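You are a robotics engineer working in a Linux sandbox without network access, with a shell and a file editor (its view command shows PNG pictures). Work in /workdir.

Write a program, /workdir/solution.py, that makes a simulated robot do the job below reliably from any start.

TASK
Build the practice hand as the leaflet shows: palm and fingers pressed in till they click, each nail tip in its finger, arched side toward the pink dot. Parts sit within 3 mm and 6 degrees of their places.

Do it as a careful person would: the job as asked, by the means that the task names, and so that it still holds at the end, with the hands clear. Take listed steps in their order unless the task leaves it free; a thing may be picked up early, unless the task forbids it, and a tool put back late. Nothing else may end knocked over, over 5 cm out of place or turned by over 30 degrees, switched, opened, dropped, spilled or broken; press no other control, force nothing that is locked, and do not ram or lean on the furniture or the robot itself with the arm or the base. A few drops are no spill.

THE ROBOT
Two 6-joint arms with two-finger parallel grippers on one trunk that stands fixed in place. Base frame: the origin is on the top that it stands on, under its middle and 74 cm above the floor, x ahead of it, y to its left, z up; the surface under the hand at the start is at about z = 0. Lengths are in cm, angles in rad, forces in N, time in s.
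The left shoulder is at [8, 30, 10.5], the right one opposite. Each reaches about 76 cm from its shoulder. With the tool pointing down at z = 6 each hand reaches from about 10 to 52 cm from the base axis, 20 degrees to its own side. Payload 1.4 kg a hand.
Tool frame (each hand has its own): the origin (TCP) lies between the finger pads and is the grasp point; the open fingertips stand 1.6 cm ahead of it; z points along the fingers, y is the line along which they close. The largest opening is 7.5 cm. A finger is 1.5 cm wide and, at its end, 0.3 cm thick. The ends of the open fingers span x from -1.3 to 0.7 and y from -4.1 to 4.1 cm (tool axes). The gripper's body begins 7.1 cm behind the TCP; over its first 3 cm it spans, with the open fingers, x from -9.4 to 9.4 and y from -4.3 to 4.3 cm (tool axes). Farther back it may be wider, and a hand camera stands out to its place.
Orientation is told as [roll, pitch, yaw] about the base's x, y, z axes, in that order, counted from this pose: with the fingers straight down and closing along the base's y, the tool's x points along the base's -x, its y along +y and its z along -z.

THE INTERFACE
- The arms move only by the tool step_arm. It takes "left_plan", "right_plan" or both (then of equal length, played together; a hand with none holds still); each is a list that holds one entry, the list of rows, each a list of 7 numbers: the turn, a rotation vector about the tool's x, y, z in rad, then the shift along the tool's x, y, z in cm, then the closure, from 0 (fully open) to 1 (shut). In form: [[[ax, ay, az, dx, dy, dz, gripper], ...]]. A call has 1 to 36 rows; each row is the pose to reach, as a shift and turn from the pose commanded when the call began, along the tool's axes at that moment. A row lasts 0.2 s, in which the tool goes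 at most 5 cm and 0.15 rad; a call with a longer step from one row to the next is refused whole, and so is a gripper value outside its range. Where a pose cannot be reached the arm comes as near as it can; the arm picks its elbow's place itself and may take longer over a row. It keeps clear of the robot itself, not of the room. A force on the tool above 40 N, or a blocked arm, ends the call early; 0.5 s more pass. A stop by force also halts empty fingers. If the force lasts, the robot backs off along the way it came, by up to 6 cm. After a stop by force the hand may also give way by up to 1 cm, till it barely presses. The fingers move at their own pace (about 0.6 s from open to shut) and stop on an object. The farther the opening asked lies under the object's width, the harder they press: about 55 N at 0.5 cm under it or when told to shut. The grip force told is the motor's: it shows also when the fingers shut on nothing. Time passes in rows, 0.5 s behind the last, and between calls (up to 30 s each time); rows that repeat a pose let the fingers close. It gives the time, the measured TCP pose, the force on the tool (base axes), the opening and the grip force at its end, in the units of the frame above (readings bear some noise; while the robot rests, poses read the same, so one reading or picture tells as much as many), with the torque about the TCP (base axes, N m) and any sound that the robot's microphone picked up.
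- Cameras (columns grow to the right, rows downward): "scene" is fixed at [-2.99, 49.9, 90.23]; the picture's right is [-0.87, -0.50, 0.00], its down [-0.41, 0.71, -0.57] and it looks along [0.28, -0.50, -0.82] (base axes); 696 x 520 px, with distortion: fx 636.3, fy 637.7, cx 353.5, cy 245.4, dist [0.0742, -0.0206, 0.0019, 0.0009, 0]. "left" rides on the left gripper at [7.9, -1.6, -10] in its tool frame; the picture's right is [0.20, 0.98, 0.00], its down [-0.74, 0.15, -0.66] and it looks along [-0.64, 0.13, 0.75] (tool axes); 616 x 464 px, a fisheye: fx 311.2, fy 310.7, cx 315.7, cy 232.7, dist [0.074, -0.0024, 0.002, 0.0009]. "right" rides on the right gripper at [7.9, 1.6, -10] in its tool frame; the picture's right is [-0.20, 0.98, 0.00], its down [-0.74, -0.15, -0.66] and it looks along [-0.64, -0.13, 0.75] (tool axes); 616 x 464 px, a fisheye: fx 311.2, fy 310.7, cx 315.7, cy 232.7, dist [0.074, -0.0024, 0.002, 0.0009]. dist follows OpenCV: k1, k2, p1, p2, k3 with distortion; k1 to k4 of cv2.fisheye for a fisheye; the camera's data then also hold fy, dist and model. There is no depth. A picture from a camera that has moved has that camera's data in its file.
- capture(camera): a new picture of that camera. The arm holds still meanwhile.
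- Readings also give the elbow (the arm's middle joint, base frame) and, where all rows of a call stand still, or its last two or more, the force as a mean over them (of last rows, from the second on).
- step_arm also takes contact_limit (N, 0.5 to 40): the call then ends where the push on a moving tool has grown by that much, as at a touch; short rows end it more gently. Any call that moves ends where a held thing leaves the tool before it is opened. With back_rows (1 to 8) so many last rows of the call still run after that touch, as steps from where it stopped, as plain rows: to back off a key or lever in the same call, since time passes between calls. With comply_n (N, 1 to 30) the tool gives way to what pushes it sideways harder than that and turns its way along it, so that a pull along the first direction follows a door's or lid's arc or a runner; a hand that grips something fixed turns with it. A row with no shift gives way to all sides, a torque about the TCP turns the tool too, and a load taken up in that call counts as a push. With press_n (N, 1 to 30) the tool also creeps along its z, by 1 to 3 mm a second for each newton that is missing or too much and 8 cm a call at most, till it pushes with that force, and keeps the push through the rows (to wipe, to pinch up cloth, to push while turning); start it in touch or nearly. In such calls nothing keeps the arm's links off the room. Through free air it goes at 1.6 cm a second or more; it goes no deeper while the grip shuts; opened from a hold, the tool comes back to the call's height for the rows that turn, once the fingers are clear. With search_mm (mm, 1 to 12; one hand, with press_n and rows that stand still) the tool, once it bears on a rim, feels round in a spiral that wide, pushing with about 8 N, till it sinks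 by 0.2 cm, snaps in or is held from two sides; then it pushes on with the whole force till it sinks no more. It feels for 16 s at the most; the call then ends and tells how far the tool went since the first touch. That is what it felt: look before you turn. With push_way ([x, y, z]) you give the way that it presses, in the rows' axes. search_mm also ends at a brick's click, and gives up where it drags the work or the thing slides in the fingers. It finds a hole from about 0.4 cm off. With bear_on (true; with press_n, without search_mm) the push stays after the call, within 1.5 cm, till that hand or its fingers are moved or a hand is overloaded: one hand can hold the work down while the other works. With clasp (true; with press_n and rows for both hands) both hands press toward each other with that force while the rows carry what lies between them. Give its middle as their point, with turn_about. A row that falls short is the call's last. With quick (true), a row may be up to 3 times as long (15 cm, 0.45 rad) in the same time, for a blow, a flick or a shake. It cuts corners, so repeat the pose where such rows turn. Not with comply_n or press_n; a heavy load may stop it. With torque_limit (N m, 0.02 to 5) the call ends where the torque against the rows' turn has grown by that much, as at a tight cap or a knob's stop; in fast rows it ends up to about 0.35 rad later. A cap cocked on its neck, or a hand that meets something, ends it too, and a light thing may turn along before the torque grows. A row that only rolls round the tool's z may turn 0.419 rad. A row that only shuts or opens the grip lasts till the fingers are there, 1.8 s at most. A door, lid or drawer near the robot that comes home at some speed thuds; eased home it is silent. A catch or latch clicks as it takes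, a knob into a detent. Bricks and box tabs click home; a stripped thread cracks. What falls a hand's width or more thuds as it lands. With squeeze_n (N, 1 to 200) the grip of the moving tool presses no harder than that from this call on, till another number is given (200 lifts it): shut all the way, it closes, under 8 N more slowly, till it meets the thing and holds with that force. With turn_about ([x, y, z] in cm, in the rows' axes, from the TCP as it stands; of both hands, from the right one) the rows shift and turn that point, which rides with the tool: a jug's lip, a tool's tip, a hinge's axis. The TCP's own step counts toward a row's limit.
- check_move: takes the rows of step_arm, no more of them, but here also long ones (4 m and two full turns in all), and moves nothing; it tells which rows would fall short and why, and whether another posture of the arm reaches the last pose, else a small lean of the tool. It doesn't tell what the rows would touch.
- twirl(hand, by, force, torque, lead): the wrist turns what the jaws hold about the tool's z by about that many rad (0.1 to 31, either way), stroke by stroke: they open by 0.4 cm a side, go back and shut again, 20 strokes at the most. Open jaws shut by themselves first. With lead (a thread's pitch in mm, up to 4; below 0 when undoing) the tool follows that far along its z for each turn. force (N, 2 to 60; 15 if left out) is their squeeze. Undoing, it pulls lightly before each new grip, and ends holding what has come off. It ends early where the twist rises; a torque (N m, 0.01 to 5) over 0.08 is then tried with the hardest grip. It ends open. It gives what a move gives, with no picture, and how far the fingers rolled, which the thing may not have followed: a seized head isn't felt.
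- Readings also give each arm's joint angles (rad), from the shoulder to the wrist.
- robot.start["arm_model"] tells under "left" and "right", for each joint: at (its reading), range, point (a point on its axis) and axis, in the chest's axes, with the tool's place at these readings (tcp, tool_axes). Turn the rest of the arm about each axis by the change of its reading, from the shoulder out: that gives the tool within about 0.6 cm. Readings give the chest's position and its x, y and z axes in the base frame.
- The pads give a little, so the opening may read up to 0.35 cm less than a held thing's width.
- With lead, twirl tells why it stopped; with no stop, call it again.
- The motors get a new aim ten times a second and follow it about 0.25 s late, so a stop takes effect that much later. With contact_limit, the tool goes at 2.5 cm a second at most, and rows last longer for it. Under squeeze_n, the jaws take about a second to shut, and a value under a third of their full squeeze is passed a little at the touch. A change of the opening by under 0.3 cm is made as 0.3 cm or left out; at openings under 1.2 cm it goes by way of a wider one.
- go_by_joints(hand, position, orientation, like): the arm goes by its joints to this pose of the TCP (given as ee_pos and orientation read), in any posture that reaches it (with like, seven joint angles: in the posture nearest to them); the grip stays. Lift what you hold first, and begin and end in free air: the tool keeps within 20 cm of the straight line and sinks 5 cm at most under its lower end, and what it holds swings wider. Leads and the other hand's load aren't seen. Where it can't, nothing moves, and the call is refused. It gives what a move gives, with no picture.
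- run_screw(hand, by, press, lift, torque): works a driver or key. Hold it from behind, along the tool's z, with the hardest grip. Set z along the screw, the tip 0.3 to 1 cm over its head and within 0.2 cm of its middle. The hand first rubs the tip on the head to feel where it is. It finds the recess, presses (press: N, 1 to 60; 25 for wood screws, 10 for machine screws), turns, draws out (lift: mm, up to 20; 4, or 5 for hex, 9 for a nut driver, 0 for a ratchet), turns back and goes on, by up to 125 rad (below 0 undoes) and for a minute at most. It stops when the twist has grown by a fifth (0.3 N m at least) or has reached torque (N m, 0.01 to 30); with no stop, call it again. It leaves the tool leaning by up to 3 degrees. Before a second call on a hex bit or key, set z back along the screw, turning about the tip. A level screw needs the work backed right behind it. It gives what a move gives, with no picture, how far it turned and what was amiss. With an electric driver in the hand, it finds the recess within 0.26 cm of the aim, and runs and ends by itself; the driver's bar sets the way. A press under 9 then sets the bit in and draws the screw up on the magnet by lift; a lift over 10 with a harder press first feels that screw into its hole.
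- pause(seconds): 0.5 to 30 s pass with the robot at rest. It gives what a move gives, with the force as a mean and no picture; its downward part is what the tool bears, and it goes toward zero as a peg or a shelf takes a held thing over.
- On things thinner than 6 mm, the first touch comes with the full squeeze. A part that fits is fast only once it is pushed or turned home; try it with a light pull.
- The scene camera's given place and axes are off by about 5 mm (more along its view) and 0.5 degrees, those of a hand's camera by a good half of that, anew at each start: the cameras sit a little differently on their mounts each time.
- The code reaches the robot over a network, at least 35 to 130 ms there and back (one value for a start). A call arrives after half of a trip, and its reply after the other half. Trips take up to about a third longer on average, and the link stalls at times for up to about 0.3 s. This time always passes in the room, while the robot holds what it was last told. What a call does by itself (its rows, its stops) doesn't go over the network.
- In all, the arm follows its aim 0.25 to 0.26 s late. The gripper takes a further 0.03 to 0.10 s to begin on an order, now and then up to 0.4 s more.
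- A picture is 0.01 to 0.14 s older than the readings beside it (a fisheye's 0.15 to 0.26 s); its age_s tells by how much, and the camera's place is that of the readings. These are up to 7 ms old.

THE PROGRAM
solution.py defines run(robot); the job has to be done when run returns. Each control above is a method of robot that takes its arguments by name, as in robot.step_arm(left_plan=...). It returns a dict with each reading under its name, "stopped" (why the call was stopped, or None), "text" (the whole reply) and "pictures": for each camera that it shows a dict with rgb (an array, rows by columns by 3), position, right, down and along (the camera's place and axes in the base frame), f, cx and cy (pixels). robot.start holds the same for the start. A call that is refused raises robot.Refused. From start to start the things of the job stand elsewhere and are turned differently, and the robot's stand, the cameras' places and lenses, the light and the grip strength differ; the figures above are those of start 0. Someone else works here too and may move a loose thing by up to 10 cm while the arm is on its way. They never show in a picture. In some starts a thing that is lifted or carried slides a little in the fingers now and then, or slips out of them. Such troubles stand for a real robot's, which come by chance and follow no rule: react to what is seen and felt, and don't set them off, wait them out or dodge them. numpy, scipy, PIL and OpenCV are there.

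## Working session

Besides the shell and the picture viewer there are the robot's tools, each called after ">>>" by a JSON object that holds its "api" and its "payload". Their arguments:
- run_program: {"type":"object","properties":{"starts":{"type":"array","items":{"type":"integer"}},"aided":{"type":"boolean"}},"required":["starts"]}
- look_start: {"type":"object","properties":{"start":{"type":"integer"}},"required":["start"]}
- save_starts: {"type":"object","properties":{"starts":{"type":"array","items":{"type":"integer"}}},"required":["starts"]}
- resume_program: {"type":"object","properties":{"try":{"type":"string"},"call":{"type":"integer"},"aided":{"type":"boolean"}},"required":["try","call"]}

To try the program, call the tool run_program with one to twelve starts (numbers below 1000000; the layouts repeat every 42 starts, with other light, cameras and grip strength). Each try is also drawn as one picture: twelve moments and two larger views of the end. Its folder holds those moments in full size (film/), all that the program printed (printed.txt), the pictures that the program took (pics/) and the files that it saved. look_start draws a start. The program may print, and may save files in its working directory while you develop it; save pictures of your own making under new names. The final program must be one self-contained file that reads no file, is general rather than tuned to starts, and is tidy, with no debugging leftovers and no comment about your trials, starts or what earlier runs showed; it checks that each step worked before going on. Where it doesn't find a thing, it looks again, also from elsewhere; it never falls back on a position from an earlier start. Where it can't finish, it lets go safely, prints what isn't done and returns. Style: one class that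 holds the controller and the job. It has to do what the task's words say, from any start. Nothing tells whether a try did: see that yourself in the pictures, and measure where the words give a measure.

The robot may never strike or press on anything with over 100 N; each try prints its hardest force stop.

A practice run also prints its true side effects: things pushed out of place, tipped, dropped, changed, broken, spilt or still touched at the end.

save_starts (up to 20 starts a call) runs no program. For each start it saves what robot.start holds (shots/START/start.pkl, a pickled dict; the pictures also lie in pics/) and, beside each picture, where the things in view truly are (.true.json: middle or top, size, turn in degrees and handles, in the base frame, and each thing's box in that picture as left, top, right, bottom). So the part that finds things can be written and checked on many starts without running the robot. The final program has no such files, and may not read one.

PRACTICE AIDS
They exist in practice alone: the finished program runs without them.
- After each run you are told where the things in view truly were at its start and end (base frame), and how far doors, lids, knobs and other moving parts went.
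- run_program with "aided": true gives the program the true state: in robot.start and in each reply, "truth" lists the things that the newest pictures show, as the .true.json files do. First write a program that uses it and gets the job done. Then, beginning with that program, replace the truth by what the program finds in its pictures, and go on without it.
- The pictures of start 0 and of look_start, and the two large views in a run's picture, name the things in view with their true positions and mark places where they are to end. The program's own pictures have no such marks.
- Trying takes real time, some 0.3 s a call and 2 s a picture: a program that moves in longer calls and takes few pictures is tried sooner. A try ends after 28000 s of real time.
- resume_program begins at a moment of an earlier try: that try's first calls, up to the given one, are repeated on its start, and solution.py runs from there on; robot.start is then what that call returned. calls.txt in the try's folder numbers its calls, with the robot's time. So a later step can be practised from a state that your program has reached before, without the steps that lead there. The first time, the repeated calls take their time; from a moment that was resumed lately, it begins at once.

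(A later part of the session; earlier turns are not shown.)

```bash
cd /workdir/dev; cat p60_plan.py
```

```text
    # ------------------------------------------------------------ choosing grips

    @staticmethod
    def pushing(arm, q, point, force):
        """How far the aims have to lie beyond the joints for the tool to bear on a point with a force (N)."""
        _, points, axes = chain(arm.name, q)
        return (np.cross(axes, point[..., None, :] - points) * force).sum(-1) / 100 / STIFFNESS

    def compliance(self, arm, q, point):
        """How far the aim has to run ahead for each newton of downward push (cm)."""
        return 100 * (self.pushing(arm, q, point, Z) ** 2 * STIFFNESS).sum(-1)

    def passing_costs(self, arm, tools, holds, ignore, least=0.02):
        """For each hold: how awkward its row of tool poses is for an arm; infinite if one can't be reached."""
        q = self.joints_for(arm, tools)
        slack, costs = margin(q).min(-1), np.full(len(q), np.inf)
        spans = np.array([(hold.opening, hold.width) for hold in holds])
        for span in np.unique(spans[slack > 0.04], axis=0):
            k = np.flatnonzero((slack > 0.04) & (spans == span).all(1))
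            gaps = self.room(arm, q[k], ignore, list(set(span)), NOBODY).min(-1) - least
            costs[k] = np.where(gaps > 0, 0.05 / slack[k] + 0.1 / (abs(gaps) + 0.08), np.inf)
        for T in [T for shunner, T in self.shunned if shunner is arm]:
            apart = inv(T) @ tools
            costs += 1.5 * np.exp(-norm(apart[..., :3, 3]) ** 2 / 25 - 5 * (3 - np.trace(apart[..., :3, :3], 0, -2, -1))).max(-1)
        return costs

    def pick_costs(self, arm, part, holds, T=None):
        tools = (self.where(part) if T is None else T) @ np.array([hold.T for hold in holds])
        tools = np.stack([tools @ shift(0, 0, -4), tools @ shift(0, 0, -1.5), tools, shift(0, 0, 2.5) @ tools], 1)
        return self.passing_costs(arm, tools, holds, [part]) + [hold.cost for hold in holds]

    def seat_pose(self, part):
        return self.where(self.things[SEATS[part.name].base]) @ SEATS[part.name].T

    def place_costs(self, arm, part, holds):
        """The cost of seating a part with each hold (rows) in each of its like turns (columns)."""
        place, seat, costs = SEATS[part.name], self.seat_pose(part), []
        for turned in part.kind.turns:
            held = turned @ np.array([hold.T for hold in holds])
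            tools = seat @ np.stack([shift(0, -1.5, place.depth + 2.3) @ held, shift(0, 0, place.depth) @ held, held,
                                     held @ shift(0, 0, -1.5), held @ shift(0, 0, -3.5)], 1)
            cost = self.passing_costs(arm, tools, holds, [part], 0.15) + 0.8 * np.arccos(np.clip(-held[:, 2, 2], -1, 1)) ** 2
            if place.clicks:
                q = self.joints_for(arm, tools[:, 2])
                cost += self.press_costs(arm, q, seat[:3, 3])
            costs.append(cost)
        return np.transpose(costs)

    def press_costs(self, arm, q, point):
        return (6 * np.maximum(-margin(q + self.pushing(arm, q, point, -30 * Z)), 0)
                + 4 * np.maximum(self.compliance(arm, q, point) - 0.45, 0))

    def push_costs(self, arm, part, pushes):
        tools = self.where(part) @ np.array([push.T for push in pushes])
        costs = 2 * self.press_costs(arm, self.joints_for(arm, tools), app(self.where(part), pushes[0].point))
        tools = np.stack([tools @ shift(0, 0, -4), shift(0, 0, -HOVER) @ tools], 1)
        return costs + self.passing_costs(arm, tools, pushes, [part], 0.15) + [push.cost for push in pushes]

    def resting_place(self, arm, part, hold):
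        """A pose on the table, well clear of other things, in which a held part can be let go."""
        count = 1500
        rests = np.array([rest @ turned for rest in part.kind.rests for turned in part.kind.turns])
        places = pose(rz(self.rng.uniform(-np.pi, np.pi, count)), self.rng.uniform([18, -35, 0], [48, 35, 0], (count, 3)))
        places = places @ rests[self.rng.integers(len(rests), size=count)]
        clear = gap_to_prisms(carried(places, part.kind.balls), self.obstacles(arm, [part]), 8.0)
        places, clear = places[clear > 2], clear[clear > 2]
        tools = places @ hold.T
        tools = np.stack([shift(0, 0, 4) @ tools, tools, tools @ shift(0, 0, -4)], 1)
        costs = self.passing_costs(arm, tools, [hold] * len(places), [part]) - 0.2 * clear + 0.03 * norm(places[:, :3, 3] - OPEN_TABLE)
        return places[costs.argmin()] if np.isfinite(costs).any() else None

    def choose_pick(self, part):
        """The arm and the hold to take a part with, or None; it is handed over where no hold does for both ends."""
        holds, choices = part.kind.holds, []
        picks = {hand: self.pick_costs(arm, part, holds) for hand, arm in self.arms.items()}
        for hand, arm in self.arms.items():
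            k = np.flatnonzero(np.isfinite(picks[hand]))
            if len(k):
                costs = picks[hand][k] + np.minimum(self.place_costs(arm, part, [holds[i] for i in k]).min(1), 100)
                choices.append((costs.min(), arm, holds[k[costs.argmin()]]))
        if choices and min(choice[0] for choice in choices) > HANDOVER_COST + 1.5:
            for hand, arm in self.arms.items():
                passing = self.plan_handover(arm, part, holds, picks[hand])
                if passing:
                    choices.append((passing.cost, arm, passing.given))
        cost, arm, hold = min(choices, key=lambda choice: choice[0], default=(np.inf, None, None))
        return hold and SimpleNamespace(cost=cost, arm=arm, hold=hold)

    def shortlist(self, costs, count):
        order = np.argsort(costs + self.rng.uniform(0, 1, len(costs)))[:count]
        return order[np.isfinite(costs[order])]

    def pair_costs(self, arm, holds, others):
        """How tight it gets for each hold of an arm (rows) beside each hold of the other arm (columns)."""
        a, b = (np.array([carried(hold.T, gripper_balls(hand, hold.opening, hold.width)) for hold in some])
                for hand, some in ((arm.name, holds), (OTHER[arm.name], others)))
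        for balls in (a, b):
            balls[:, -BODY_BALLS:, 3] += 0.5
        gaps = np.array([(cdist(balls[:, :3], b[..., :3].reshape(-1, 3)) - balls[:, 3:]).min(0) for balls in a])
        gaps = (gaps.reshape(len(a), len(b), -1) - b[..., 3]).min(-1)
        return np.where(gaps > 0.3, HANDOVER_COST + 0.4 / np.maximum(gaps, 0.3), np.inf)

    def plan_handover(self, giver, part, holds, costs):
        """Two holds that leave each other room, and a place in the air where both arms reach them.

        The taker's hold either serves for seating the part, or for giving it back to a hold that does.
        """
        taker, takes = self.other(giver), part.kind.holds
        own = np.array([hold.cost for hold in takes])
        onward, back = (self.place_costs(arm, part, takes).min(1) + own for arm in (taker, giver))
        gives, taken, best = self.shortlist(costs, 45), self.shortlist(onward, 45), self.shortlist(back, 30)
        if len(best):
            spare = self.rng.permutation(len(takes))[:110]
            via = (self.pair_costs(taker, [takes[j] for j in spare], [takes[j] for j in best]) + back[best]).min(1)
            onward[spare] = np.minimum(onward[spare], own[spare] + via)
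            taken = np.union1d(taken, spare)
        if not len(gives) or not len(taken):
            return None
        pairs = costs[gives, None] + self.pair_costs(giver, [holds[i] for i in gives], [takes[j] for j in taken]) + onward[taken]
        for _ in range(25):
            i, j = np.unravel_index(pairs.argmin(), pairs.shape)
            if not np.isfinite(pairs[i, j]):
                break
            place = self.meeting_place(giver, part, holds[gives[i]], takes[taken[j]])
            if place is not None:
                return SimpleNamespace(cost=pairs[i, j], given=holds[gives[i]], taken=takes[taken[j]], place=place)
            pairs[:, j] += 0.3
            pairs[i, j] = np.inf
        return None

    def meeting_place(self, giver, part, given, taken):
        taker, count = self.other(giver), 3000
        places = pose(Rotation.random(count, self.rng).as_matrix(), self.rng.uniform([20, -15, 14], [42, 18, 36], (count, 3)))
        back = np.array([np.eye(4), shift(0, 0, -5)])
        give = self.joints_for(giver, places[:, None] @ given.T @ back)
        take = self.joints_for(taker, places[:, None] @ taken.T @ back)
        slack = np.minimum(margin(give), margin(take)).min(1)
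        k = np.argsort(-slack)[:60]
        k = k[slack[k] > 0.1]
        if not len(k):
            return None
        a, b = self.arm_balls(giver, give[k, 0])[:, JAW_BALLS:, None], self.arm_balls(taker, take[k, 0])[:, None, -LINK_BALLS:]
        c, d = self.arm_balls(taker, take[k, 0])[:, JAW_BALLS:, None], self.arm_balls(giver, give[k, 0])[:, None, -LINK_BALLS:]
        gaps = np.min([(norm(a[..., :3] - b[..., :3]) - a[..., 3] - b[..., 3]).min((1, 2)),
                       (norm(c[..., :3] - d[..., :3]) - c[..., 3] - d[..., 3]).min((1, 2)),
                       self.room(giver, give[k], [part], None, NOBODY).min(1),
                       self.room(taker, take[k], [part], None, NOBODY).min(1),
                       gap_to_prisms(np.c_[places[k, :3, 3], np.full(len(k), 8.0)][:, None], self.obstacles(giver, [part]))], 0)
        merit = np.where(gaps > 2.5, np.minimum(slack[k], 0.4) - 0.01 * places[k, 2, 3], -np.inf)
        return places[k[merit.argmax()]] if np.isfinite(merit.max()) else None

    def shoves(self, part, count=500):
        """Pushes along the table that keep a part clear of other things: where they touch, their strokes, its poses."""
        T = self.where(part)
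        skin = app(T, cloud(part.kind.mesh, part.kind.tone)[::3]) * [1, 1, 0]
        middle, size = skin.mean(0), 0.7 * norm(skin.std(0))
        heading, aside, length = self.rng.uniform([-np.pi, 0.1, 2.5], [np.pi, 0.9, 9], (count, 3)).T
        along, across = np.moveaxis(skin @ rz(heading), -1, 0)[:2]
        line = across.min(1) + aside * np.ptp(across, axis=1)
        touches = skin[(along + 100 * (abs(across - line[:, None]) > 0.3)).argmin(1)]
        strokes = rz(heading)[:, :, 0] * length[:, None]
        places, yaws, poses = np.tile(middle, (count, 1)), np.zeros(count), []
        for _ in range(8):
            lever, step = (rz(yaws) @ (touches - middle)[..., None])[..., 0], strokes / 8
            slide = (size ** 2 * step + lever * (lever * step).sum(1)[:, None]) / (size ** 2 + norm(lever)[:, None] ** 2)
            places, yaws = places + slide, yaws + np.cross(lever, slide)[:, 2] / size ** 2
            poses.append(pose(rz(yaws), places) @ shift(*-middle) @ T)
        poses = np.stack(poses, 1)
        solids = self.obstacles(self.arms["left"], [part])
        gaps = gap_to_prisms(carried(poses, part.kind.balls), solids)
        least = min(gap_to_prisms(carried(T, part.kind.balls), solids) - 0.1, 1.2)
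        merit = np.minimum(gaps[:, -1], 4) - 0.1 * norm(places - OPEN_TABLE) + self.rng.uniform(0, 3, count)
        k = np.argsort(-merit)
        k = k[(gaps[k].min(1) > least) & (abs(yaws[k]) < 1.3)]
        return touches[k], strokes[k], poses[k]

    def plan_shove(self, part):
        """A push with shut jaws that should leave a part where it can be taken, or nearer to that."""
        T, plans = self.where(part), []
        for touch, stroke, poses in zip(*self.shoves(part)):
            lean = np.c_[self.rng.uniform(-0.6, 0.6, (150, 2)), np.zeros(150)]
            R = rexp(lean) @ rz(self.rng.uniform(-np.pi, np.pi, 150)) @ DOWN
            tools = pose(R, touch + 0.6 * Z - R @ [0.05, 0, 1.46])
            tools = tools[gap_to_prisms(carried(shift(*-unit(stroke)) @ tools, gripper_balls("left", 0)),
                                        placed(part.kind.prisms, T)) > 0.1]
            starts, ends = shift(*-1.8 * unit(stroke)) @ tools, shift(*stroke) @ tools
            rows = np.stack([starts @ shift(0, 0, -4), starts, (starts + ends) / 2, ends, shift(0, 0, 4) @ ends], 1)
            holds = [SimpleNamespace(T=inv(T) @ start, opening=0.0, width=0.0) for start in starts]
            costs = {hand: self.passing_costs(arm, rows, holds, [part]) for hand, arm in self.arms.items()}
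            hand = min(costs, key=lambda hand: costs[hand].min(initial=np.inf))
            if np.isfinite(costs[hand]).any():
                picks = [min(self.pick_costs(arm, part, part.kind.holds, after).min() for arm in self.arms.values())
                         for after in poses[[4, 7]]]
                plans.append(SimpleNamespace(cost=costs[hand].min() + np.minimum(picks, 8).sum(), arm=self.arms[hand],
                                             hold=holds[costs[hand].argmin()], stroke=stroke + 1.8 * unit(stroke), after=poses[-1]))
            if len(plans) == 20:
                break
        return min(plans, key=lambda plan: plan.cost, default=None)
```

```bash
cd /workdir/dev; cat p70_hands.py p80_job.py
```

```text
    # ------------------------------------------------------------ taking and handing over

    def close_in(self, arm, part, hold):
        """Brings the jaws to a hold on a part, by sight."""
        def tool(back=0.0):
            return self.where(part) @ hold.T @ shift(0, 0, -back)

        subject = part.parent if getattr(part.parent, "name", "").endswith("rack") else part
        eyes = [arm, part.parent] if self.is_arm(part.parent) else [arm]
        self.ready_jaws(arm, hold.opening)
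        self.travel(arm, self.joints_for(arm, tool(4)), [self.joints_for(arm, tool())])
        if not self.study(eyes, subject, self.family(part), SLIGHT):
            subject.sure = False
            raise Trouble(f"the {part.name} isn't where it was")
        subject.sure = True
        if self.room(arm, self.joints_for(arm, tool()), [part]) < -0.25:
            raise Trouble(f"no room for the jaws at the {part.name}")
        trim = np.zeros(3)
        for back, near, strokes in ((2.2, 0.4, 4), (0, 0.2, 5)):
            for _ in range(strokes):
                self.glide(arm, tool(back + 1.8) @ shift(*trim), tool(back) @ shift(*trim))
                self.settle()
                miss = app(inv(tool(back)), self.where(arm)[:3, 3])
                print('   close_in miss', back, miss * 10)  # DEV
                trim -= 0.75 * miss * (1 if back or miss[2] > -0.7 else np.array([1, 1, 0]))
                if norm(miss) < near and abs(miss @ tool()[2, :3]) < near / 2 or norm(miss) > 3:
                    break
            if norm(miss) > 1.75 * near:
                self.glide(arm, tool(4))
                raise Trouble(f"the jaws don't get to the {part.name}")

    def grasp(self, arm, part, hold):
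        T = inv(self.where(arm)) @ self.where(part)
        arm.closure = 1.0
        for squeeze, rows in ((5, 7), (hold.squeeze, 3)):
            self.play({arm.name: [arm.aim] * rows}, squeeze_n=squeeze)
        print('   grasp width', arm.opening, hold.width)  # DEV
        if not max(hold.width - 0.7, 0.05) < arm.opening < hold.width + 0.4:
            (part.parent or part).sure = False
            self.release(arm, hold.opening)
            raise Trouble(f"the jaws didn't close on the {part.name}")
        self.put(part, arm, shift(0, -app(T, hold.point)[1], 0) @ T, IN_SEAT)
        self.loosen(part, self.in_hand(part))
        arm.held, arm.hold = part, hold

    def release(self, arm, opening):
        """Opens the jaws and draws them back."""
        arm.held = arm.hold = None
        self.set_jaws(arm, opening)
        self.glide(arm, self.where(arm) @ shift(0, 0, -4))

    @staticmethod
    def in_hand(part, scale=1):
        """How far a held part may have slid and pivoted between the pads."""
        into = adjoint(inv(part.T) @ shift(0.05, 0, 0.85))
        return into @ np.diag(np.square([0.15, 0.08, 0.15, 0.045, 0.09, 0.045])) @ into.T * scale ** 2

    def check_held(self, eyes, part, about=()):
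        """Sees how a part sits in the jaws; it may have slid, or be gone."""
        arm = part.parent
        if not (self.study(eyes, part, about, self.in_hand(part)) or self.study(eyes, part, about, self.in_hand(part, 3), 16)):
            if arm.opening < 0.6:
                arm.held = arm.hold = None
                self.lose(part)
            raise Trouble(f"the {part.name} doesn't show in the jaws")

    def pick(self, arm, part, hold):
        self.close_in(arm, part, hold)
        self.grasp(arm, part, hold)
        self.glide(arm, shift(0, 0, 1.6) @ self.where(arm), pace=0.1)
        self.glide(arm, shift(0, 0, 2) @ self.where(arm))
        self.check_held([arm], part)

    def present_hold(self, arm):
        return SimpleNamespace(**dict(vars(arm.hold), T=inv(arm.held.T)))

    def hand_over(self, giver, plan):
        part, taker = giver.held, self.other(giver)
        self.travel(giver, self.joints_for(giver, plan.place @ plan.given.T))
        self.check_held([giver], part)
        self.close_in(taker, part, plan.taken)
        self.grasp(taker, part, plan.taken)
        self.release(giver, plan.given.opening)
        self.check_held([taker, giver], part)

    def lay_down(self, arm):
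        """Sets the held part down on a free spot of the table."""
        part, hold = arm.held, self.present_hold(arm)
        rest = self.resting_place(arm, part, hold)
        if rest is None:
            raise Trouble(f"no way to set the {part.name} down")
        self.travel(arm, self.joints_for(arm, shift(0, 0, 4) @ rest @ hold.T))
        self.glide(arm, shift(0, 0, -0.3) @ rest @ hold.T, pace=0.12)
        self.settle()
        rest[:2, 3] = self.where(part)[:2, 3]
        self.lay_found(part, rest, 0.4, 0.05)
        part.sure = False
        self.release(arm, hold.opening)

    def shove(self, part):
        """Pushes a part that can't be taken as it lies."""
        plan = part.parent is None and self.plan_shove(part)
        if not plan:
            raise Trouble(f"no way to take the {part.name}", 3)
        print('shove', plan.arm.name, '%.1f' % plan.cost, plan.stroke, fmt(twist(inv(self.where(part)) @ plan.after)))  # DEV
        self.close_in(plan.arm, part, plan.hold)
        end = shift(*plan.stroke) @ self.where(plan.arm)
        self.lay_found(part, plan.after, 1.0, 0.2)
        part.sure = False
        self.glide(plan.arm, end, pace=0.12)
        self.glide(plan.arm, shift(*-unit(plan.stroke)) @ end, shift(*(4 * Z - unit(plan.stroke))) @ end)
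        self.ready_jaws(plan.arm, FULL_OPENING)

    # ------------------------------------------------------------ seating

    def run_up(self, arm, top, held):
        """A joint motion to lead into a downward stroke, so that no joint sticks or turns back in it."""
        ends = self.joints_for(arm, top @ np.array([np.eye(4), shift(0, 0, -1)]) @ held)
        offsets = self.rng.uniform([-0.25, -0.8, 0.8, -0.04, -0.04, -0.06], [0.25, -0.3, 1.8, 0.04, 0.04, 0.06], (600, 6))
        runs, slope = ends[0] - self.joints_for(arm, top @ nudge(offsets) @ held), ends[1] - ends[0]
        along = np.where(abs(slope) > 0.003, runs * np.sign(slope), abs(runs))
        merit = np.minimum(along / [0.012, 0.02, 0.02, 0.02, 0.02, 0.02], 1).sum(1)
        return runs[np.argmax(merit + 100 * np.minimum(margin(ends[0] - runs) - 0.02, 0))]

    def peck(self, arm, tools, run):
        """One smooth stroke through two tool poses, after drawing back by the run-up."""
        lag = np.where(run < 0, *self.lags(arm, arm.q))
        top, bottom = self.joints_for(arm, tools, lag)
        back = np.linspace(arm.q, top, 3)[1:].tolist() + np.linspace(top, top - run, 4)[1:].tolist()
        rows = np.vstack([back, top - run, np.linspace(top - run, top, 7)[1:], np.linspace(top, bottom, 5)[1:], bottom])
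        return self.play({arm.name: np.vstack([self.led(arm, rows[:6]), rows[6:] + lag])})

    def offset(self, part):
        return twist(inv(self.seat_pose(part)) @ self.where(part))

    def enter(self, arm, part, eyes):
        """Pecks at a seat till the part is in its mouth, correcting by sight after each stroke."""
        place, trim = SEATS[part.name], np.zeros(6)
        about = self.family(self.things[place.base])
        mouth = shift(0, 0, place.depth)
        run = self.run_up(arm, self.seat_pose(part) @ mouth, inv(part.T))
        for attempt in range(14):
            heights, front = ((0.7, 0.3), 2 * place.lean) if attempt == 0 else ((0.25, -0.65), 0)
            frames = self.seat_pose(part) @ mouth @ pose(None, np.outer(heights, Z) - front * Y)
            self.peck(arm, frames @ nudge(trim) @ shift(0, place.lean * (attempt > 0), 0) @ inv(part.T), run)
            self.settle()
            miss = twist(inv(frames[1]) @ self.where(part))
            self.recognise([self.capture(eye.name) for eye in eyes], part, about, self.in_hand(part))
            offset = self.offset(part)
            print('   peck', attempt, 'miss', fmt(miss), 'off', fmt(offset - mouth[2, 3] * np.eye(6)[2]))  # DEV
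            if offset[2] < place.depth - 0.25 and norm(offset[:2]) < 0.2:
                return
            trim -= 0.7 * miss * ([1, 1, 1, 1, 1, 1] if attempt == 0 else [1, 1, 0, 0, 0, 0.5])
        self.glide(arm, shift(0, 0, 2.5) @ self.where(arm))
        raise Trouble(f"the {part.name} doesn't go into its place")

    def press(self, arm, tool, point, forces):
        """Bears down on a point in ever harder pulses, till a click is heard or the tool slides past its due pose."""
        q, self.sounds = self.joints_for(arm, tool), []
        give, most = self.pushing(arm, q, point, -Z), LONGEST_LEAD / self.compliance(arm, q, point)
        for force in np.unique(np.minimum(forces, most)):
            pulse = np.r_[np.arange(2, force - 2, 3.5), force, force - 1, force, np.arange(force - 3, 2, -4.5), 2, 2]
            whole = self.play({arm.name: np.clip(q + pulse[:, None] * give, LOW, HIGH)})
            print('   press %.0f' % force, 'c %.2f' % (24 / most), (self.where(arm) - tool)[:3, 3] * 10, self.sounds)  # DEV
            if "snap" in self.sounds or not whole or (tool - self.where(arm))[2, 3] > 0.45:
                break

    def clicked(self):
        return [sound for sound in self.sounds if sound != "thud"][-1:] == ["snap"]

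    def insert(self, arm):
        part, other = arm.held, self.other(arm)
        place = SEATS[part.name]
        base = self.things[place.base]
        turned = part.kind.turns[self.place_costs(arm, part, [self.present_hold(arm)]).argmin()]
        self.put(part, arm, part.T @ inv(turned), IN_SEAT)
        self.loosen(part, self.in_hand(part))

        def tool(height, front=0.0):
            return self.seat_pose(part) @ shift(0, -front, height) @ inv(part.T)

        way = self.joints_for(arm, np.array([tool(place.depth + 2.3, 1.5), tool(place.depth), tool(0), tool(0) @ shift(0, 0, -4)]))
        self.travel(arm, way[0], way)
        mouth = self.seat_pose(part) @ shift(0, 0, place.depth)
        points = app(mouth, np.stack(grid([-0.6, 0.6], [-0.5], [0.1, 0.8, 1.5]), -1))
        own = unit((tool(place.depth) @ self.cameras[arm.name].T)[:3, 3] - mouth[:3, 3])
        self.watch(other, points, (11, 20), (0.15, 0.9), [part], self.arm_balls(arm, way),
                   lambda ways: norm(np.cross(ways, own)) - 0.5 * ways @ mouth[:3, 1])
        eyes, about = [arm, other], self.family(base)
        self.check_held(eyes, part, about)
        if not self.shows(base):
            self.things["stand"].sure = False
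            raise Trouble(f"the {base.name} isn't where it was")
        self.glide(arm, tool(place.depth + 1.5, 0.5))
        self.sounds, part.maybe_seated = [], True
        self.enter(arm, part, eyes)
        for _ in range(3):
            self.follow({arm.name: self.line(arm, tool(self.offset(part)[2] + 0.2), tool(-0.3))}, 0.12, learn=False)
            self.study(eyes, part, about, self.in_hand(part))
            print('   down', fmt(self.offset(part)))  # DEV
            if self.offset(part)[2] < 0.4:
                break
        height = self.offset(part)[2]
        if place.clicks and not self.clicked():
            self.press(arm, shift(0, 0, -height) @ self.where(arm), self.seat_pose(part)[:3, 3], GRIP_FORCES)
        self.put(part, base, place.T, UNSEATED)
        self.release(arm, arm.hold.opening)
        self.settle()
        self.judge([self.capture(eye.name) for eye in eyes], part, height)

    def judge(self, pics, part, highest):
        """Sees whether a part is in its seat, how high it stands there, and whether it is home."""
        place, heights = SEATS[part.name], np.arange(0, max(highest, 0) + 0.25, 0.35)
        base, merits = self.things[place.base], []
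        for height in heights:
            self.put(part, base, place.T @ shift(0, 0, height), UNSEATED)
            merits.append(self.quality(self.match(pics, self.family(part)), part) if len(heights) > 1 else 1)
        self.put(part, base, place.T @ shift(0, 0, heights[np.argmax(merits)]), UNSEATED)
        if not self.recognise(pics, part, self.family(part), UNSEATED):
            self.lose(part)
            raise Trouble(f"the {part.name} doesn't show in its place")
        offset = self.offset(part)
        print('   released', fmt(offset), self.sounds)  # DEV
        part.home = self.clicked() if place.clicks else offset[2] < 0.15
        part.home &= norm(offset[:3]) < 0.3 and norm(offset[3:5]) < 0.1
        part.sure = True
        if part.home:
            self.put(part, base, place.T, IN_SEAT)

    def inspect_seat(self, part):
        """Takes a fresh look at a part's seat, with a free hand."""
        place, seat = SEATS[part.name], self.seat_pose(part)
        family = self.family(self.things[place.base])
        pic = self.look_at(app(seat, part.kind.balls[:, :3]), (14, 24), (0.1, 0.6), family, lambda ways: -ways @ seat[:3, 1])
        if pic is not None:
            self.judge([pic], part, place.depth)

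    def push_home(self, part):
        """Presses on the top of a part that stands in its seat, with shut jaws."""
        pushes, place = part.kind.pushes, SEATS[part.name]
        costs = {hand: self.push_costs(arm, part, pushes) for hand, arm in self.arms.items()}
        arm = self.arms[min(costs, key=lambda hand: costs[hand].min())]
        if not np.isfinite(costs[arm.name].min()):
            raise Trouble(f"no way to press on the {part.name}")
        push, height = pushes[costs[arm.name].argmin()], self.offset(part)[2]
        print('   push', arm.name, '%.1f' % costs[arm.name].min(), push.T[:3, 2], push.T[:3, 0])  # DEV
        self.close_in(arm, part, push)
        tool = shift(0, 0, -HOVER - height) @ self.where(part) @ push.T
        self.follow({arm.name: self.line(arm, tool)}, 0.1, learn=False)
        self.press(arm, tool, app(self.where(part), push.point), TOP_FORCES if place.clicks else (4,))
        self.glide(arm, shift(0, 0, 1.5) @ self.where(arm), shift(0, 0, 1.5) @ self.where(arm) @ shift(0, 0, -3))
        self.inspect_seat(part)

    # ------------------------------------------------------------ the job

    def advance(self, part):
        """Does the next thing that brings a part nearer to its place."""
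        if not self.things["stand"].sure:
            return self.locate(self.things["stand"])
        if self.is_arm(part.parent):
            arm, hold = part.parent, self.present_hold(part.parent)
            cost = self.place_costs(arm, part, [hold]).min()
            plan = cost > 5.5 and self.plan_handover(arm, part, [hold], np.zeros(1))
            print('held %.1f' % cost, plan and '%.1f' % plan.cost)  # DEV
            if plan and plan.cost < cost:
                return self.hand_over(arm, plan)
            return self.insert(arm) if cost < 9 else self.lay_down(arm)
        base = self.things[SEATS[part.name].base]
        if part.parent is base:
            return self.push_home(part) if part.sure else self.inspect_seat(part)
        if not self.is_found(part) and part.maybe_seated:
            part.maybe_seated = False
            return self.inspect_seat(part)
        if not (self.is_found(part) and (part.parent or part).sure):
            self.locate(part)
        choice = self.choose_pick(part)
        if choice is None:
            return self.shove(part)
        print('pick', part.name, choice.arm.name, '%.1f' % choice.cost, 'tool z', choice.hold.T[:3, 2], 'y', choice.hold.T[:3, 1])  # DEV
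        return self.pick(choice.arm, part, choice.hold)

    def mount(self, part):
        tries = 18
        while tries > 0:
            tries -= 1
            try:
                self.advance(part)
            except Trouble as trouble:
                print(f"{part.name}: {trouble}")
                tries -= trouble.weight - 1
                self.shunned += [(arm, self.where(arm)) for arm in self.arms.values()]
            if part.home:
                self.shunned = []
                return
        raise Trouble(f"the {part.name} couldn't be put in its place")

    def stand_clear(self):
        """Sets down what is still held, and takes both hands away from the work."""
        for _ in range(3):
            for arm in self.arms.values():
                try:
                    if arm.held is not None:
                        self.lay_down(arm)
                    self.park(arm)
                except Trouble as trouble:
                    print(trouble)

    def build(self):
        try:
            self.survey()
            self.checkpoint('survey')  # DEV
            for name in SEATS:
                self.mount(self.things[name])
                self.checkpoint(name)  # DEV
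        except Trouble as trouble:
            print(trouble)
        self.stand_clear()
        missing = [name for name in SEATS if not self.things[name].home]
        print("Not done: " + ", ".join(missing) if missing else "The hand is built.")


def run(robot):
    HandBuilder(robot).build()
```

```bash
cd /workdir/dev; cat dev.py lib.py whole.py blind.py mock.py bl.sh lp.sh sl.py ed.py build.py why.py
```

```text
from lib import *
from truth import truth
def truth_things(tr):
    "name -> world pose, in my frames"
    out={}; R=lambda t:rz(t['yaw']*d2r); med=[]
    for t in tr:
        n=t['name']; c=np.array(t['centre'],float); flat=pose(R(t),[c[0],c[1],0])
        if n=='hand stand': out['stand']=flat
        elif 'leaflet' in n: out['leaflet']=flat@shift(0,-9.65,0)
        elif 'rack' in n or n=='wrist piece': out[n]=flat
        elif n=='wrist cuff': out['cuff']=flat
        elif n=='palm': out[n]=pose(R(t)@rx(1.655),c)@shift(1.3,0,-4)
        elif n=='thumb': out[n]=pose(R(t)@rx(86*d2r)@rz(.18),c)@shift(.55,0,-2.2)
        elif n=='short finger': out[n]=pose(R(t)@rx(-np.pi/2),c)@shift(0,0,-2.2)
        elif 'nail' in n and 'tip rack' not in out: out['tip rack']=flat@shift(-3.4*(list(NAIL_TONES).index(n.split()[0])-2),0,0)
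    return out
class Counter:
    def __init__(s,robot,n=0): s.r=robot; s.n=n; s.start=robot.start; s.Refused=robot.Refused
    def __getattr__(s,k):
        f=getattr(s.r,k)
        def g(**kw):
            s.n+=1; r=f(**kw)
            new={x:r[x] for x in r if x not in s.start and x not in('truth','pictures','text','taken') and 'mean' not in x and 'joints allow' not in x and 'so far' not in x}
            if new or r.get('stopped'): print('      !',s.n,k,r.get('stopped'),new)
            return r
        return g
class Dev(HandBuilder):
    n=0
    def save_pic(s,pic,tag,**kw):
        d={k:v for k,v in pic.items() if k not in('soft','items','balls')}; cam=s.cameras[pic['name']]
        d.update(tag=tag,eye=s.where(cam),mount=cam.T,gains=s.gains[pic['name']],arms={h:dict(q=a.q,aim=a.aim,opening=a.opening,T=s.where(a)) for h,a in s.arms.items()},things={t.name:s.where(t) for t in s.found()},time=s.reply['time'],**kw)
        pickle.dump(d,open(f'p{s.n:03d}.pkl','wb')); s.n+=1
    shots=0
    def seen(s,pics,fit,body,attempt):
        q=s.quality(fit,body); s.shots+=1
        print(f'      look {s.shots} {body.name[:6]} q{q:.2f} try{attempt} strain {fit.strain:.0f}',' '.join(f'{i.pic["name"][0]}:{i.body.name[:4]}{i.score*100:.0f}/{i.count}' for i in fit.items if i.count>15))
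        ims=[]
        for p in pics:
            c=project(p,app(inv(s.where(s.cameras[p['name']]))@s.where(body),body.kind.mesh.corners)); m=(c.max(0)+c.min(0))/2; r=max((c.max(0)-c.min(0)).max()*0.6,55)
            m=np.clip(m,r if r<230 else 230,[616-min(r,230),464-min(r,230)])
            ims.append(draw(p,fit.items,400,np.r_[m-r,m+r],f'{s.shots} {p["name"]}',rad=10))
        cv2.imwrite(f'l{s.shots:03d}.jpg',sheet(ims,2))
    def overlay(s,pic,text):
        s.shots+=1; items=[i for i in s.stage(pic) if not s.is_arm(i.body)]; cv2.imwrite(f'l{s.shots:03d}.jpg',draw(pic,items,616,[0,0,616,464],f'{s.shots} {text}',rad=8))
    def searched(s,pic,things,finds):
        s.overlay(pic,'search'); out=[]
        for t in things:
            f=sorted([x[:2] for x in finds if x[2] is t])[::-1]
            if f: out.append(t.name[:5]+('+' if t.T is not None else '-')+','.join('%.1f/%.0f'%(a,b*100) for a,b in f[:2]))
        print(f'      search {s.shots}',' '.join(out))
    def leaflet_seen(s,pic,best):
        t=s.things['leaflet']; t.T=best[1]; s.overlay(pic,'leaflet'); t.T=None; print(f'      leaflet {s.shots} {best[0]:.2f}')
    def compare(s,tr):
        W=truth_things(tr); out=[]
        for n,t in s.things.items():
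            if t.parent is not None: continue
            if t.T is None: out.append(n[:5]+':LOST')
            elif n in W:
                c=t.kind.mesh.corners.mean(0); out.append('%s:%.1f,%.0f'%(n[:5],norm(app(t.T,c)-app(W[n],c)),min(norm(rlog((inv(W[n])@t.T@M)[:3,:3])) for M in t.kind.turns)/d2r))
        print('errors',' '.join(out))
    def from_truth(s,tr):
        W=truth_things(tr)
        s.unseen=[]
        for n,k in KINDS.items():
            if n in W: s.lay(s.things[n],W[n],0.3,0.04)
        for n,(rack,T) in RACKED.items():
            if rack in W: s.put(s.things[n],s.things[rack],T,IN_SEAT)
    def checkpoint(s,tag):
        d={k:v for k,v in vars(s).items() if k not in('robot','fit')}; d['calls']=s.robot.n; pickle.dump(d,open(f'c_{tag.replace(" ","_")}.pkl','wb')); print(f'== checkpoint {tag}: call {s.robot.n} t={s.reply["time"]:.0f}',flush=True)
        if tag=='survey': s.compare(truth(start_no()%42))
    @classmethod
    def restore(c,robot,run,tag):
        s=c.__new__(c); d=pickle.load(open(rundir(run)+f'/c_{tag.replace(" ","_")}.pkl','rb')); s.robot=Counter(robot,d.pop('calls')); vars(s).update(d)
        for t in s.things.values(): t.kind=KINDS[t.name]
        return s
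def start_no(): return int(os.getcwd().split('start')[-1])
def quiet(f):
    "full log to log.txt, only the gist to stdout"
    import contextlib,traceback
    with open('log.txt','w',buffering=1) as o, contextlib.redirect_stdout(o):
        try: f()
        except Exception: traceback.print_exc(file=o)
    L=open('log.txt').read().splitlines()
    print('\n'.join([l[:110] for l in L if not l.startswith((' ','==','pick','held','errors','shove'))][-14:]+[l for l in L if l.startswith('==')][-1:]))
import os; os.environ["OMP_NUM_THREADS"]=os.environ["OPENBLAS_NUM_THREADS"]="1"
# dev: everything of the final program plus helpers
import glob,pickle,time,sys,os
import linecache
_src=''.join(open(f).read() for f in sorted(glob.glob('/workdir/dev/p[0-9][0-9]_*.py')))
linecache.cache['all']=(len(_src),None,_src.splitlines(True),'all'); exec(compile(_src,'all','exec'))
np.set_printoptions(precision=3,suppress=True,linewidth=200)
NS=SimpleNamespace; d2r=np.pi/180
def rundir(run): return sorted(glob.glob(f"/workdir/runs/{run}*"))[0]
def load(run,i): return pickle.load(open(rundir(run)+f'/p{i:03d}.pkl','rb'))
def sheet(ims,cols):
    h=max(i.shape[0] for i in ims); w=max(i.shape[1] for i in ims); rows=-(-len(ims)//cols); S=np.zeros((rows*h,cols*w,3),np.uint8)
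    for k,i in enumerate(ims): S[k//cols*h:k//cols*h+i.shape[0],k%cols*w:k%cols*w+i.shape[1]]=i
    return S
def show(ims,cols,name='a'): cv2.imwrite(f'/workdir/out/{name}.png',sheet(ims,cols))
def draw(pic,items=(),size=400,box=None,text='',pad=12,dots=True,rad=12):
    im=(255*(pic['rgb'][:,:,::-1]/255.)**0.75).astype(np.uint8); P=[]
    for it in items:
        if it.pic is not pic and it.pic['rgb'] is not pic['rgb']: continue
        if hasattr(it,'points') and len(it.points.point): P.append((project(pic,app(it.T,it.points.local)),misfit(it,0.8)[1]))
        elif not hasattr(it,'points'):
            p=seen_outline(it,2.5); P.append((p.pixel,np.full(len(p.pixel),-1)))
    if box is None:
        uv=np.vstack([p for p,_ in P]) if P and sum(len(p) for p,_ in P) else np.array([[0,0],[im.shape[1],im.shape[0]]]); box=np.r_[uv.min(0)-pad,uv.max(0)+pad]
    box=np.clip(np.array(box).astype(int),0,[im.shape[1],im.shape[0]]*2); sc=size/max(box[2]-box[0],box[3]-box[1],1)
    im=cv2.resize(im[box[1]:box[3],box[0]:box[2]],None,fx=sc,fy=sc,interpolation=cv2.INTER_CUBIC)
    for uv,w in P if dots else ():
        for p,a in zip(uv,w): cv2.circle(im,tuple(np.rint(((p-box[:2]+.5)*sc-.5)*16).astype(int)),rad,(0,255,0) if a>0.5 else (0,0,255) if a>=0 else (255,255,0),-1,cv2.LINE_AA,4)
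    im=im[::-1,::-1].copy() if pic['model']=='fisheye' else im
    cv2.putText(im,text,(3,14),0,0.45,(0,255,255),1); return im
def fmt(x): return '(%5.1f %5.1f %5.1f|%4.1f %4.1f %4.1f)'%(*(x[:3]*10),*(x[3:]/d2r))
def camera_pose(pic):
    return pose(rexp(rlog(np.transpose([pic["right"], pic["down"], pic["along"]]))), pic["position"])


import sys; sys.path.insert(0,'/workdir/dev')
from dev import *
def run(robot):
    quiet(lambda: Dev(Counter(robot)).build())
from dev import *
from mock import Mock
import io,contextlib
class Blind(Dev):
    "perfect arms and eyes: tests planning only"
    def setup(s,n):
        s.from_truth(truth(n)); s.t=0; s.width=0; s.notes=[]; s.unseen=placed([BACK_WALL],s.things['stand'].T)
        for a in s.arms.values(): a.q=a.aim=s.rest_postures(a)[0]; a.synced=True; a.friction*=1e-6; a.error*=0
        for t in s.things.values(): t.sure=True
    def play(s,aims,**o):
        for h,rows in aims.items():
            a=s.arms[h]; rows=s.short_rows(a,rows); a.q=a.aim=rows[-1]; s.t+=0.2*len(rows)+.5
            if margin(rows).min()<-0.01 and 'squeeze_n' not in o: s.notes.append('LIMIT%.2f'%margin(rows).min())
            a.opening=FULL_OPENING*(1-a.closure) if a.closure<1 else s.width
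        return True
    def follow(s,ways,pace=1.0,hold=2,learn=True): return super().follow(ways,pace,hold,False)
    def grasp(s,arm,part,hold): s.width=hold.width if arm.held is None else arm.opening; return super().grasp(arm,part,hold)
    def settle(s): s.t+=.6
    def capture(s,n): s.t+=2; return None
    def recognise(s,*a,**k): return True
    def shows(s,*a): return True
    def locate(s,p): p.sure=True
    def match(s,*a): return NS(items=[])
    def press(s,*a): s.sounds=['snap']
    def watch(s,arm,*a,**k):
        r=super().watch(arm,*a,**k)
        if not r: s.notes.append('noeye')
        return r
    def hand_over(s,*a): s.notes.append('H'); return super().hand_over(*a)
    def push_home(s,*a): s.width=0; return super().push_home(*a)
    def shove(s,*a): s.width=0; s.notes.append('S'); return super().shove(*a)
    def lay_down(s,*a): s.notes.append('L'); return super().lay_down(*a)
    def insert(s,arm):
        s.notes.append('%s%.1f'%(arm.name[0]+'E'*(arm.hold.cost==3),s.place_costs(arm,arm.held,[s.present_hold(arm)]).min())); return super().insert(arm)
    def advance(s,p):
        try: super().advance(p)
        except Trouble as e:
            s.notes.append('<'+str(e)[:22]+'>')
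            if sum(n[0]=='<' for n in s.notes)>2: raise RuntimeError('x')
            raise
if __name__=='__main__':
  for n in map(int,sys.argv[1:]):
    s=Blind(Mock(n)); s.setup(n); out=[]; t0=time.time()
    for step in STEPS:
        for name in step:
            p=s.things[name]; s.notes=[]
            try:
                if not s.is_found(p): raise Trouble('?')
                with contextlib.redirect_stdout(io.StringIO()): s.mount(p)
                if SEATS[name].clicks:
                    c=min(s.push_costs(a,p,p.kind.pushes).min() for a in s.arms.values())
                    if c>2.5: s.notes.append('push%.1f'%c)
            except (Trouble,RuntimeError) as e:
                s.notes.append('FAIL' if s.notes else '?'); s.put(p,s.things[SEATS[name].base],SEATS[name].T,IN_SEAT); s.shunned=[]
                for a in s.arms.values(): a.q=a.aim=s.rest_postures(a)[0]; a.held=None
            out.append(name[:2]+':'+','.join(s.notes))
    print(n,' '.join(out),'%.0f/%.0f'%(s.t,time.time()-t0),flush=True)
from lib import *
import runpy
class Mock:
    class Refused(Exception): pass
    def __init__(s,n):
        s.start=pickle.load(open(f'/workdir/shots/{n}/start.pkl','rb')); s.t=0; s.w={h:7.5 for h in SIDE}; s.calls=0
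        s.T={h:pose(Rotation.from_euler('xyz',s.start[h+'_orientation']).as_matrix()@DOWN,s.start[h+'_ee_pos']) for h in SIDE}
    def reply(s):
        r=dict(s.start,stopped=None,time=s.t,text=''); s.calls+=1
        for h in SIDE: r[h+'_ee_pos']=s.T[h][:3,3].tolist(); r[h+'_orientation']=Rotation.from_matrix(s.T[h][:3,:3]@DOWN).as_euler('xyz').tolist(); r[h+'_grip_width']=s.w[h]
        return r
    def step_arm(s,**k):
        for h in SIDE:
            if h+'_plan' in k:
                R=np.array(k[h+'_plan'][0]); assert 1<=len(R)<=36 and 0<=R[:,6].min() and R[:,6].max()<=1; T=np.concatenate([[np.eye(4)],pose(rexp(R[:,:3]),R[:,3:6])]); d=twist(inv(T[:-1])@T[1:])
                assert norm(d[:,:3]).max()<5 and norm(d[:,3:]).max()<0.15,d
                assert margin(ik(h,s.T[h]@T)).min()>-0.035,ik(h,s.T[h]@T)
                s.T[h]=s.T[h]@T[-1]; s.w[h]=7.5*(1-R[-1,6]); n=len(R)
        s.t+=0.2*n+0.5; return s.reply()
    def go_by_joints(s,hand,position,orientation): s.T[hand]=pose(Rotation.from_euler('xyz',orientation).as_matrix()@DOWN,position); s.t+=1; return s.reply()
    def pause(s,seconds): s.t+=seconds; return s.reply()
    def capture(s,camera): return s.start
if __name__=='__main__':
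    n=int(sys.argv[1]); os.makedirs(f'/tmp/m_start{n}',exist_ok=True); os.chdir(f'/tmp/m_start{n}'); m=Mock(n); t=time.time(); runpy.run_path('/workdir/solution.py')['run'](m); print('sim',m.t,'calls',m.calls,'cpu',time.time()-t)
sort -n /tmp/b0.txt /tmp/b1.txt | sed -E 's/ [a-z]{2}:[lr][01]\.[0-9]( |$)/ /g;s/ [a-z]{2}:[lr][01]\.[0-9]( |$)/ /g; s/ (pa|th|sh):H,[lr][01]\.[0-9]( |$)/ /g; s/ (pa|th|sh):H,[lr][01]\.[0-9]( |$)/ /g;s/ [a-z]{2}:[lr][01]\.[0-9]( |$)/ /g' | cut -c1-300
#!/bin/bash
# lp.sh run [grep] : short log
sed -E 's/ [lr]:[a-z ]{3,4}[0-9]+\/[0-9]+//g' $(ls /workdir/runs/$1*/log.txt /workdir/runs/$1*/printed.txt 2>/dev/null | head -1) | cut -c1-${W:-150}
from lib import *
# sl.py run cols n n n  -> sheet of look pictures
show([cv2.imread(rundir(sys.argv[1])+f'/l{int(n):03d}.jpg') for n in sys.argv[3:]],int(sys.argv[2]))
def sub(f,a,b,n=1):
    f='/workdir/dev/'+f; s=open(f).read(); assert s.count(a)>=1,(f,a); open(f,'w').write(s.replace(a,b) if n==0 else s.replace(a,b,n))
def cut(f,a,b,new):
    "replace from the start of a up to the start of b (None: the end)"
    f='/workdir/dev/'+f; s=open(f).read(); i=s.index(a); j=len(s) if b is None else s.index(b,i); open(f,'w').write(s[:i]+new+s[j:])
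import glob,os
def source(): return ''.join(open(f).read() for f in sorted(glob.glob('/workdir/dev/p[0-9][0-9]_*.py')))
if __name__=='__main__':
    open('/workdir/solution.py','w').write(source())
from blind import *
def plot(s,part,n):
    im=np.full((400,520,3),255,np.uint8); px=lambda p:np.rint(np.c_[260-p[:,1]*4.6,380-p[:,0]*4.6]).astype(np.int32)
    for S in s.obstacles(s.arms['left']):
        c=app(S.T,np.stack(grid(*[[-h,h] for h in S.half]),-1)); cv2.polylines(im,[cv2.convexHull(px(c))],True,(120,120,120))
    cv2.fillConvexPoly(im,cv2.convexHull(px(app(s.where(part),part.kind.mesh.corners))),(0,0,255))
    if part.name=='palm': cv2.circle(im,px(app(s.where(part),[[-5,0,4.9]]))[0].tolist(),4,(255,0,0),-1)
    cv2.putText(im,f'{n} {part.name}',(5,15),0,.5,(0,0,0)); return im
ims=[]
for a in sys.argv[1:]:
    n,name=a.split(':'); n=int(n); s=Blind(Mock(n)); s.setup(n)
    for m,p in SEATS.items():
        if m.startswith(name): break
        s.put(s.things[m],s.things[p.base],p.T,IN_SEAT)
    part=s.things[m]; H=part.kind.holds; out=[]
    for arm in s.arms.values():
        t=s.where(part)@np.array([h.T for h in H]); t=np.stack([t@shift(0,0,-4),t@shift(0,0,-1.5),t,shift(0,0,2.5)@t],1); q=s.joints_for(arm,t); sl=margin(q).min(1); best=[]
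        for k in range(len(H)):
            b=s.arm_balls(arm,q[k],H[k].opening); b[:,JAW_BALLS:,3]+=.7; b=np.delete(b,np.s_[-14:-10],-2)
            if gap_to_table(b).min()<0: continue
            O=s.obstacles(arm,[part]); g=[gap_to_prisms(b,[o]).min() for o in O]; r=s.room(arm,q[k],[part],H[k].opening,NOBODY).min()
            best.append((min(sl[k]*10,r),'sl%.2f J%d room%.1f ob%.1f@%s'%(sl[k],np.minimum(q[k]-LOW,HIGH-q[k]).min(0).argmin()+1,r,min(g),O[np.argmin(g)].T[:2,3].round(0))))
        out.append(arm.name[0]+' '+' | '.join(x[1] for x in sorted(best)[::-1][:2]))
    print(a,s.where(part)[:2,3].round(0),'\n   '.join(out)); ims.append(plot(s,part,n))
show(ims,3)
```

```bash
cd /workdir/dev; (timeout 560 python blind.py 27 > /tmp/b0.txt 2>&1 &); timeout 560 python blind.py 5 > /tmp/b1.txt 2>&1; cat /tmp/b0.txt /tmp/b1.txt; cat n1.py n2.py
```

```text
27 cu:l0.7,noeye wr:<no room for the jaws a>,l0.7 pa:H,l0.3,noeye in:l0.4 mi:r1.3 ri:r1.1 th:H,l0.5 sh:H,r0.7 re:l1.4 pu:r1.0 ye:r0.9 te:r0.9 bl:r0.8 1086/33
5 cu:S,l0.6,noeye wr:r0.4 pa:S,H,r1.4 in:r0.4 mi:r1.2 ri:H,r3.0 th:H,H,l0.4 sh:H,H,r1.0 re:l1.1 pu:rE1.0 ye:l0.9 te:rE1.4 bl:L,<no way to set the blue>,L,<no way to set the blue>,L,<no way to set the blue>,FAIL 1177/38
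from blind import *
s=Blind(Mock(27)); s.setup(27)
for n in ('leaflet','finger rack','tip rack'): s.things[n].T=None
nails=list(STEPS[5])
def table(present):
  for st in ((36,-10),(36,0),(36,5),(36,10),(36,15),(36,25),(31,10),(26,10),(26,0),(31,-5),(29,1,-45)):
    s.things['stand'].T=pose(rz((st[2] if len(st)>2 else -90)*d2r),[st[0],st[1],0]); s.unseen=placed([BACK_WALL],s.things['stand'].T)
    for n,p in SEATS.items(): s.put(s.things[n],s.things[p.base],p.T,IN_SEAT)
    out=[]
    for n in nails:
        for m in nails: s.things[m].T=SEATS[m].T if present and m!=n else None
        p=s.things[n]; H=[h for h in p.kind.holds if h.cost<1]; o=n[:2]+' '
        for a in s.arms.values():
            c=s.place_costs(a,p,H)[:,0]; k=np.isfinite(c)
            t=[int(round(np.degrees(np.arctan2(-h.T[0,2],-h.T[2,2])))) for h,x in zip(H,k) if x]
            t=[(-1 if h.T[2,0]<0 else 1)*abs(x) for h,x in zip([h for h,x in zip(H,k) if x],t)]; r=lambda v:'%d-%d'%(min(v),max(v)) if v else ''; o+='%s[%s|%s]'%(a.name[0],r([-x for x in t if x<0]),r([x for x in t if x>0]))
        out.append(o)
    print(st,' '.join(out))
table(0)
from blind import *
s=Blind(Mock(27)); s.setup(27)
for n in ('leaflet','finger rack','tip rack'): s.things[n].T=None
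nails=list(STEPS[5])
def table(present):
  for st in ((36,-10),(36,0),(36,5),(36,10),(36,15),(36,25),(31,10),(26,10),(26,0),(31,-5),(29,1,-45)):
    s.things['stand'].T=pose(rz((st[2] if len(st)>2 else -90)*d2r),[st[0],st[1],0]); s.unseen=placed([BACK_WALL],s.things['stand'].T)
    for n,p in SEATS.items(): s.put(s.things[n],s.things[p.base],p.T,IN_SEAT)
    out=[]
    for n in nails:
        for m in nails: s.things[m].T=SEATS[m].T if present and m!=n else None
        p=s.things[n]; H=[h for h in p.kind.holds if h.cost==0.9]; o=n[:2]+' '
        for a in s.arms.values():
            c=s.place_costs(a,p,H)[:,0]; k=np.isfinite(c)
            t=[int(round(np.degrees(np.arctan2(h.T[1,2],-h.T[2,2])))) for h,x in zip(H,k) if x]
            t=[(-1 if h.T[2,0]<0 else 1)*abs(x) for h,x in zip([h for h,x in zip(H,k) if x],t)]; r=lambda v:'%d-%d'%(min(v),max(v)) if v else ''; o+='%s[%s|%s]'%(a.name[0],r([-x for x in t if x<0]),r([x for x in t if x>0]))
        out.append(o)
    print(st,' '.join(out))
table(0); print(); table(1)
```

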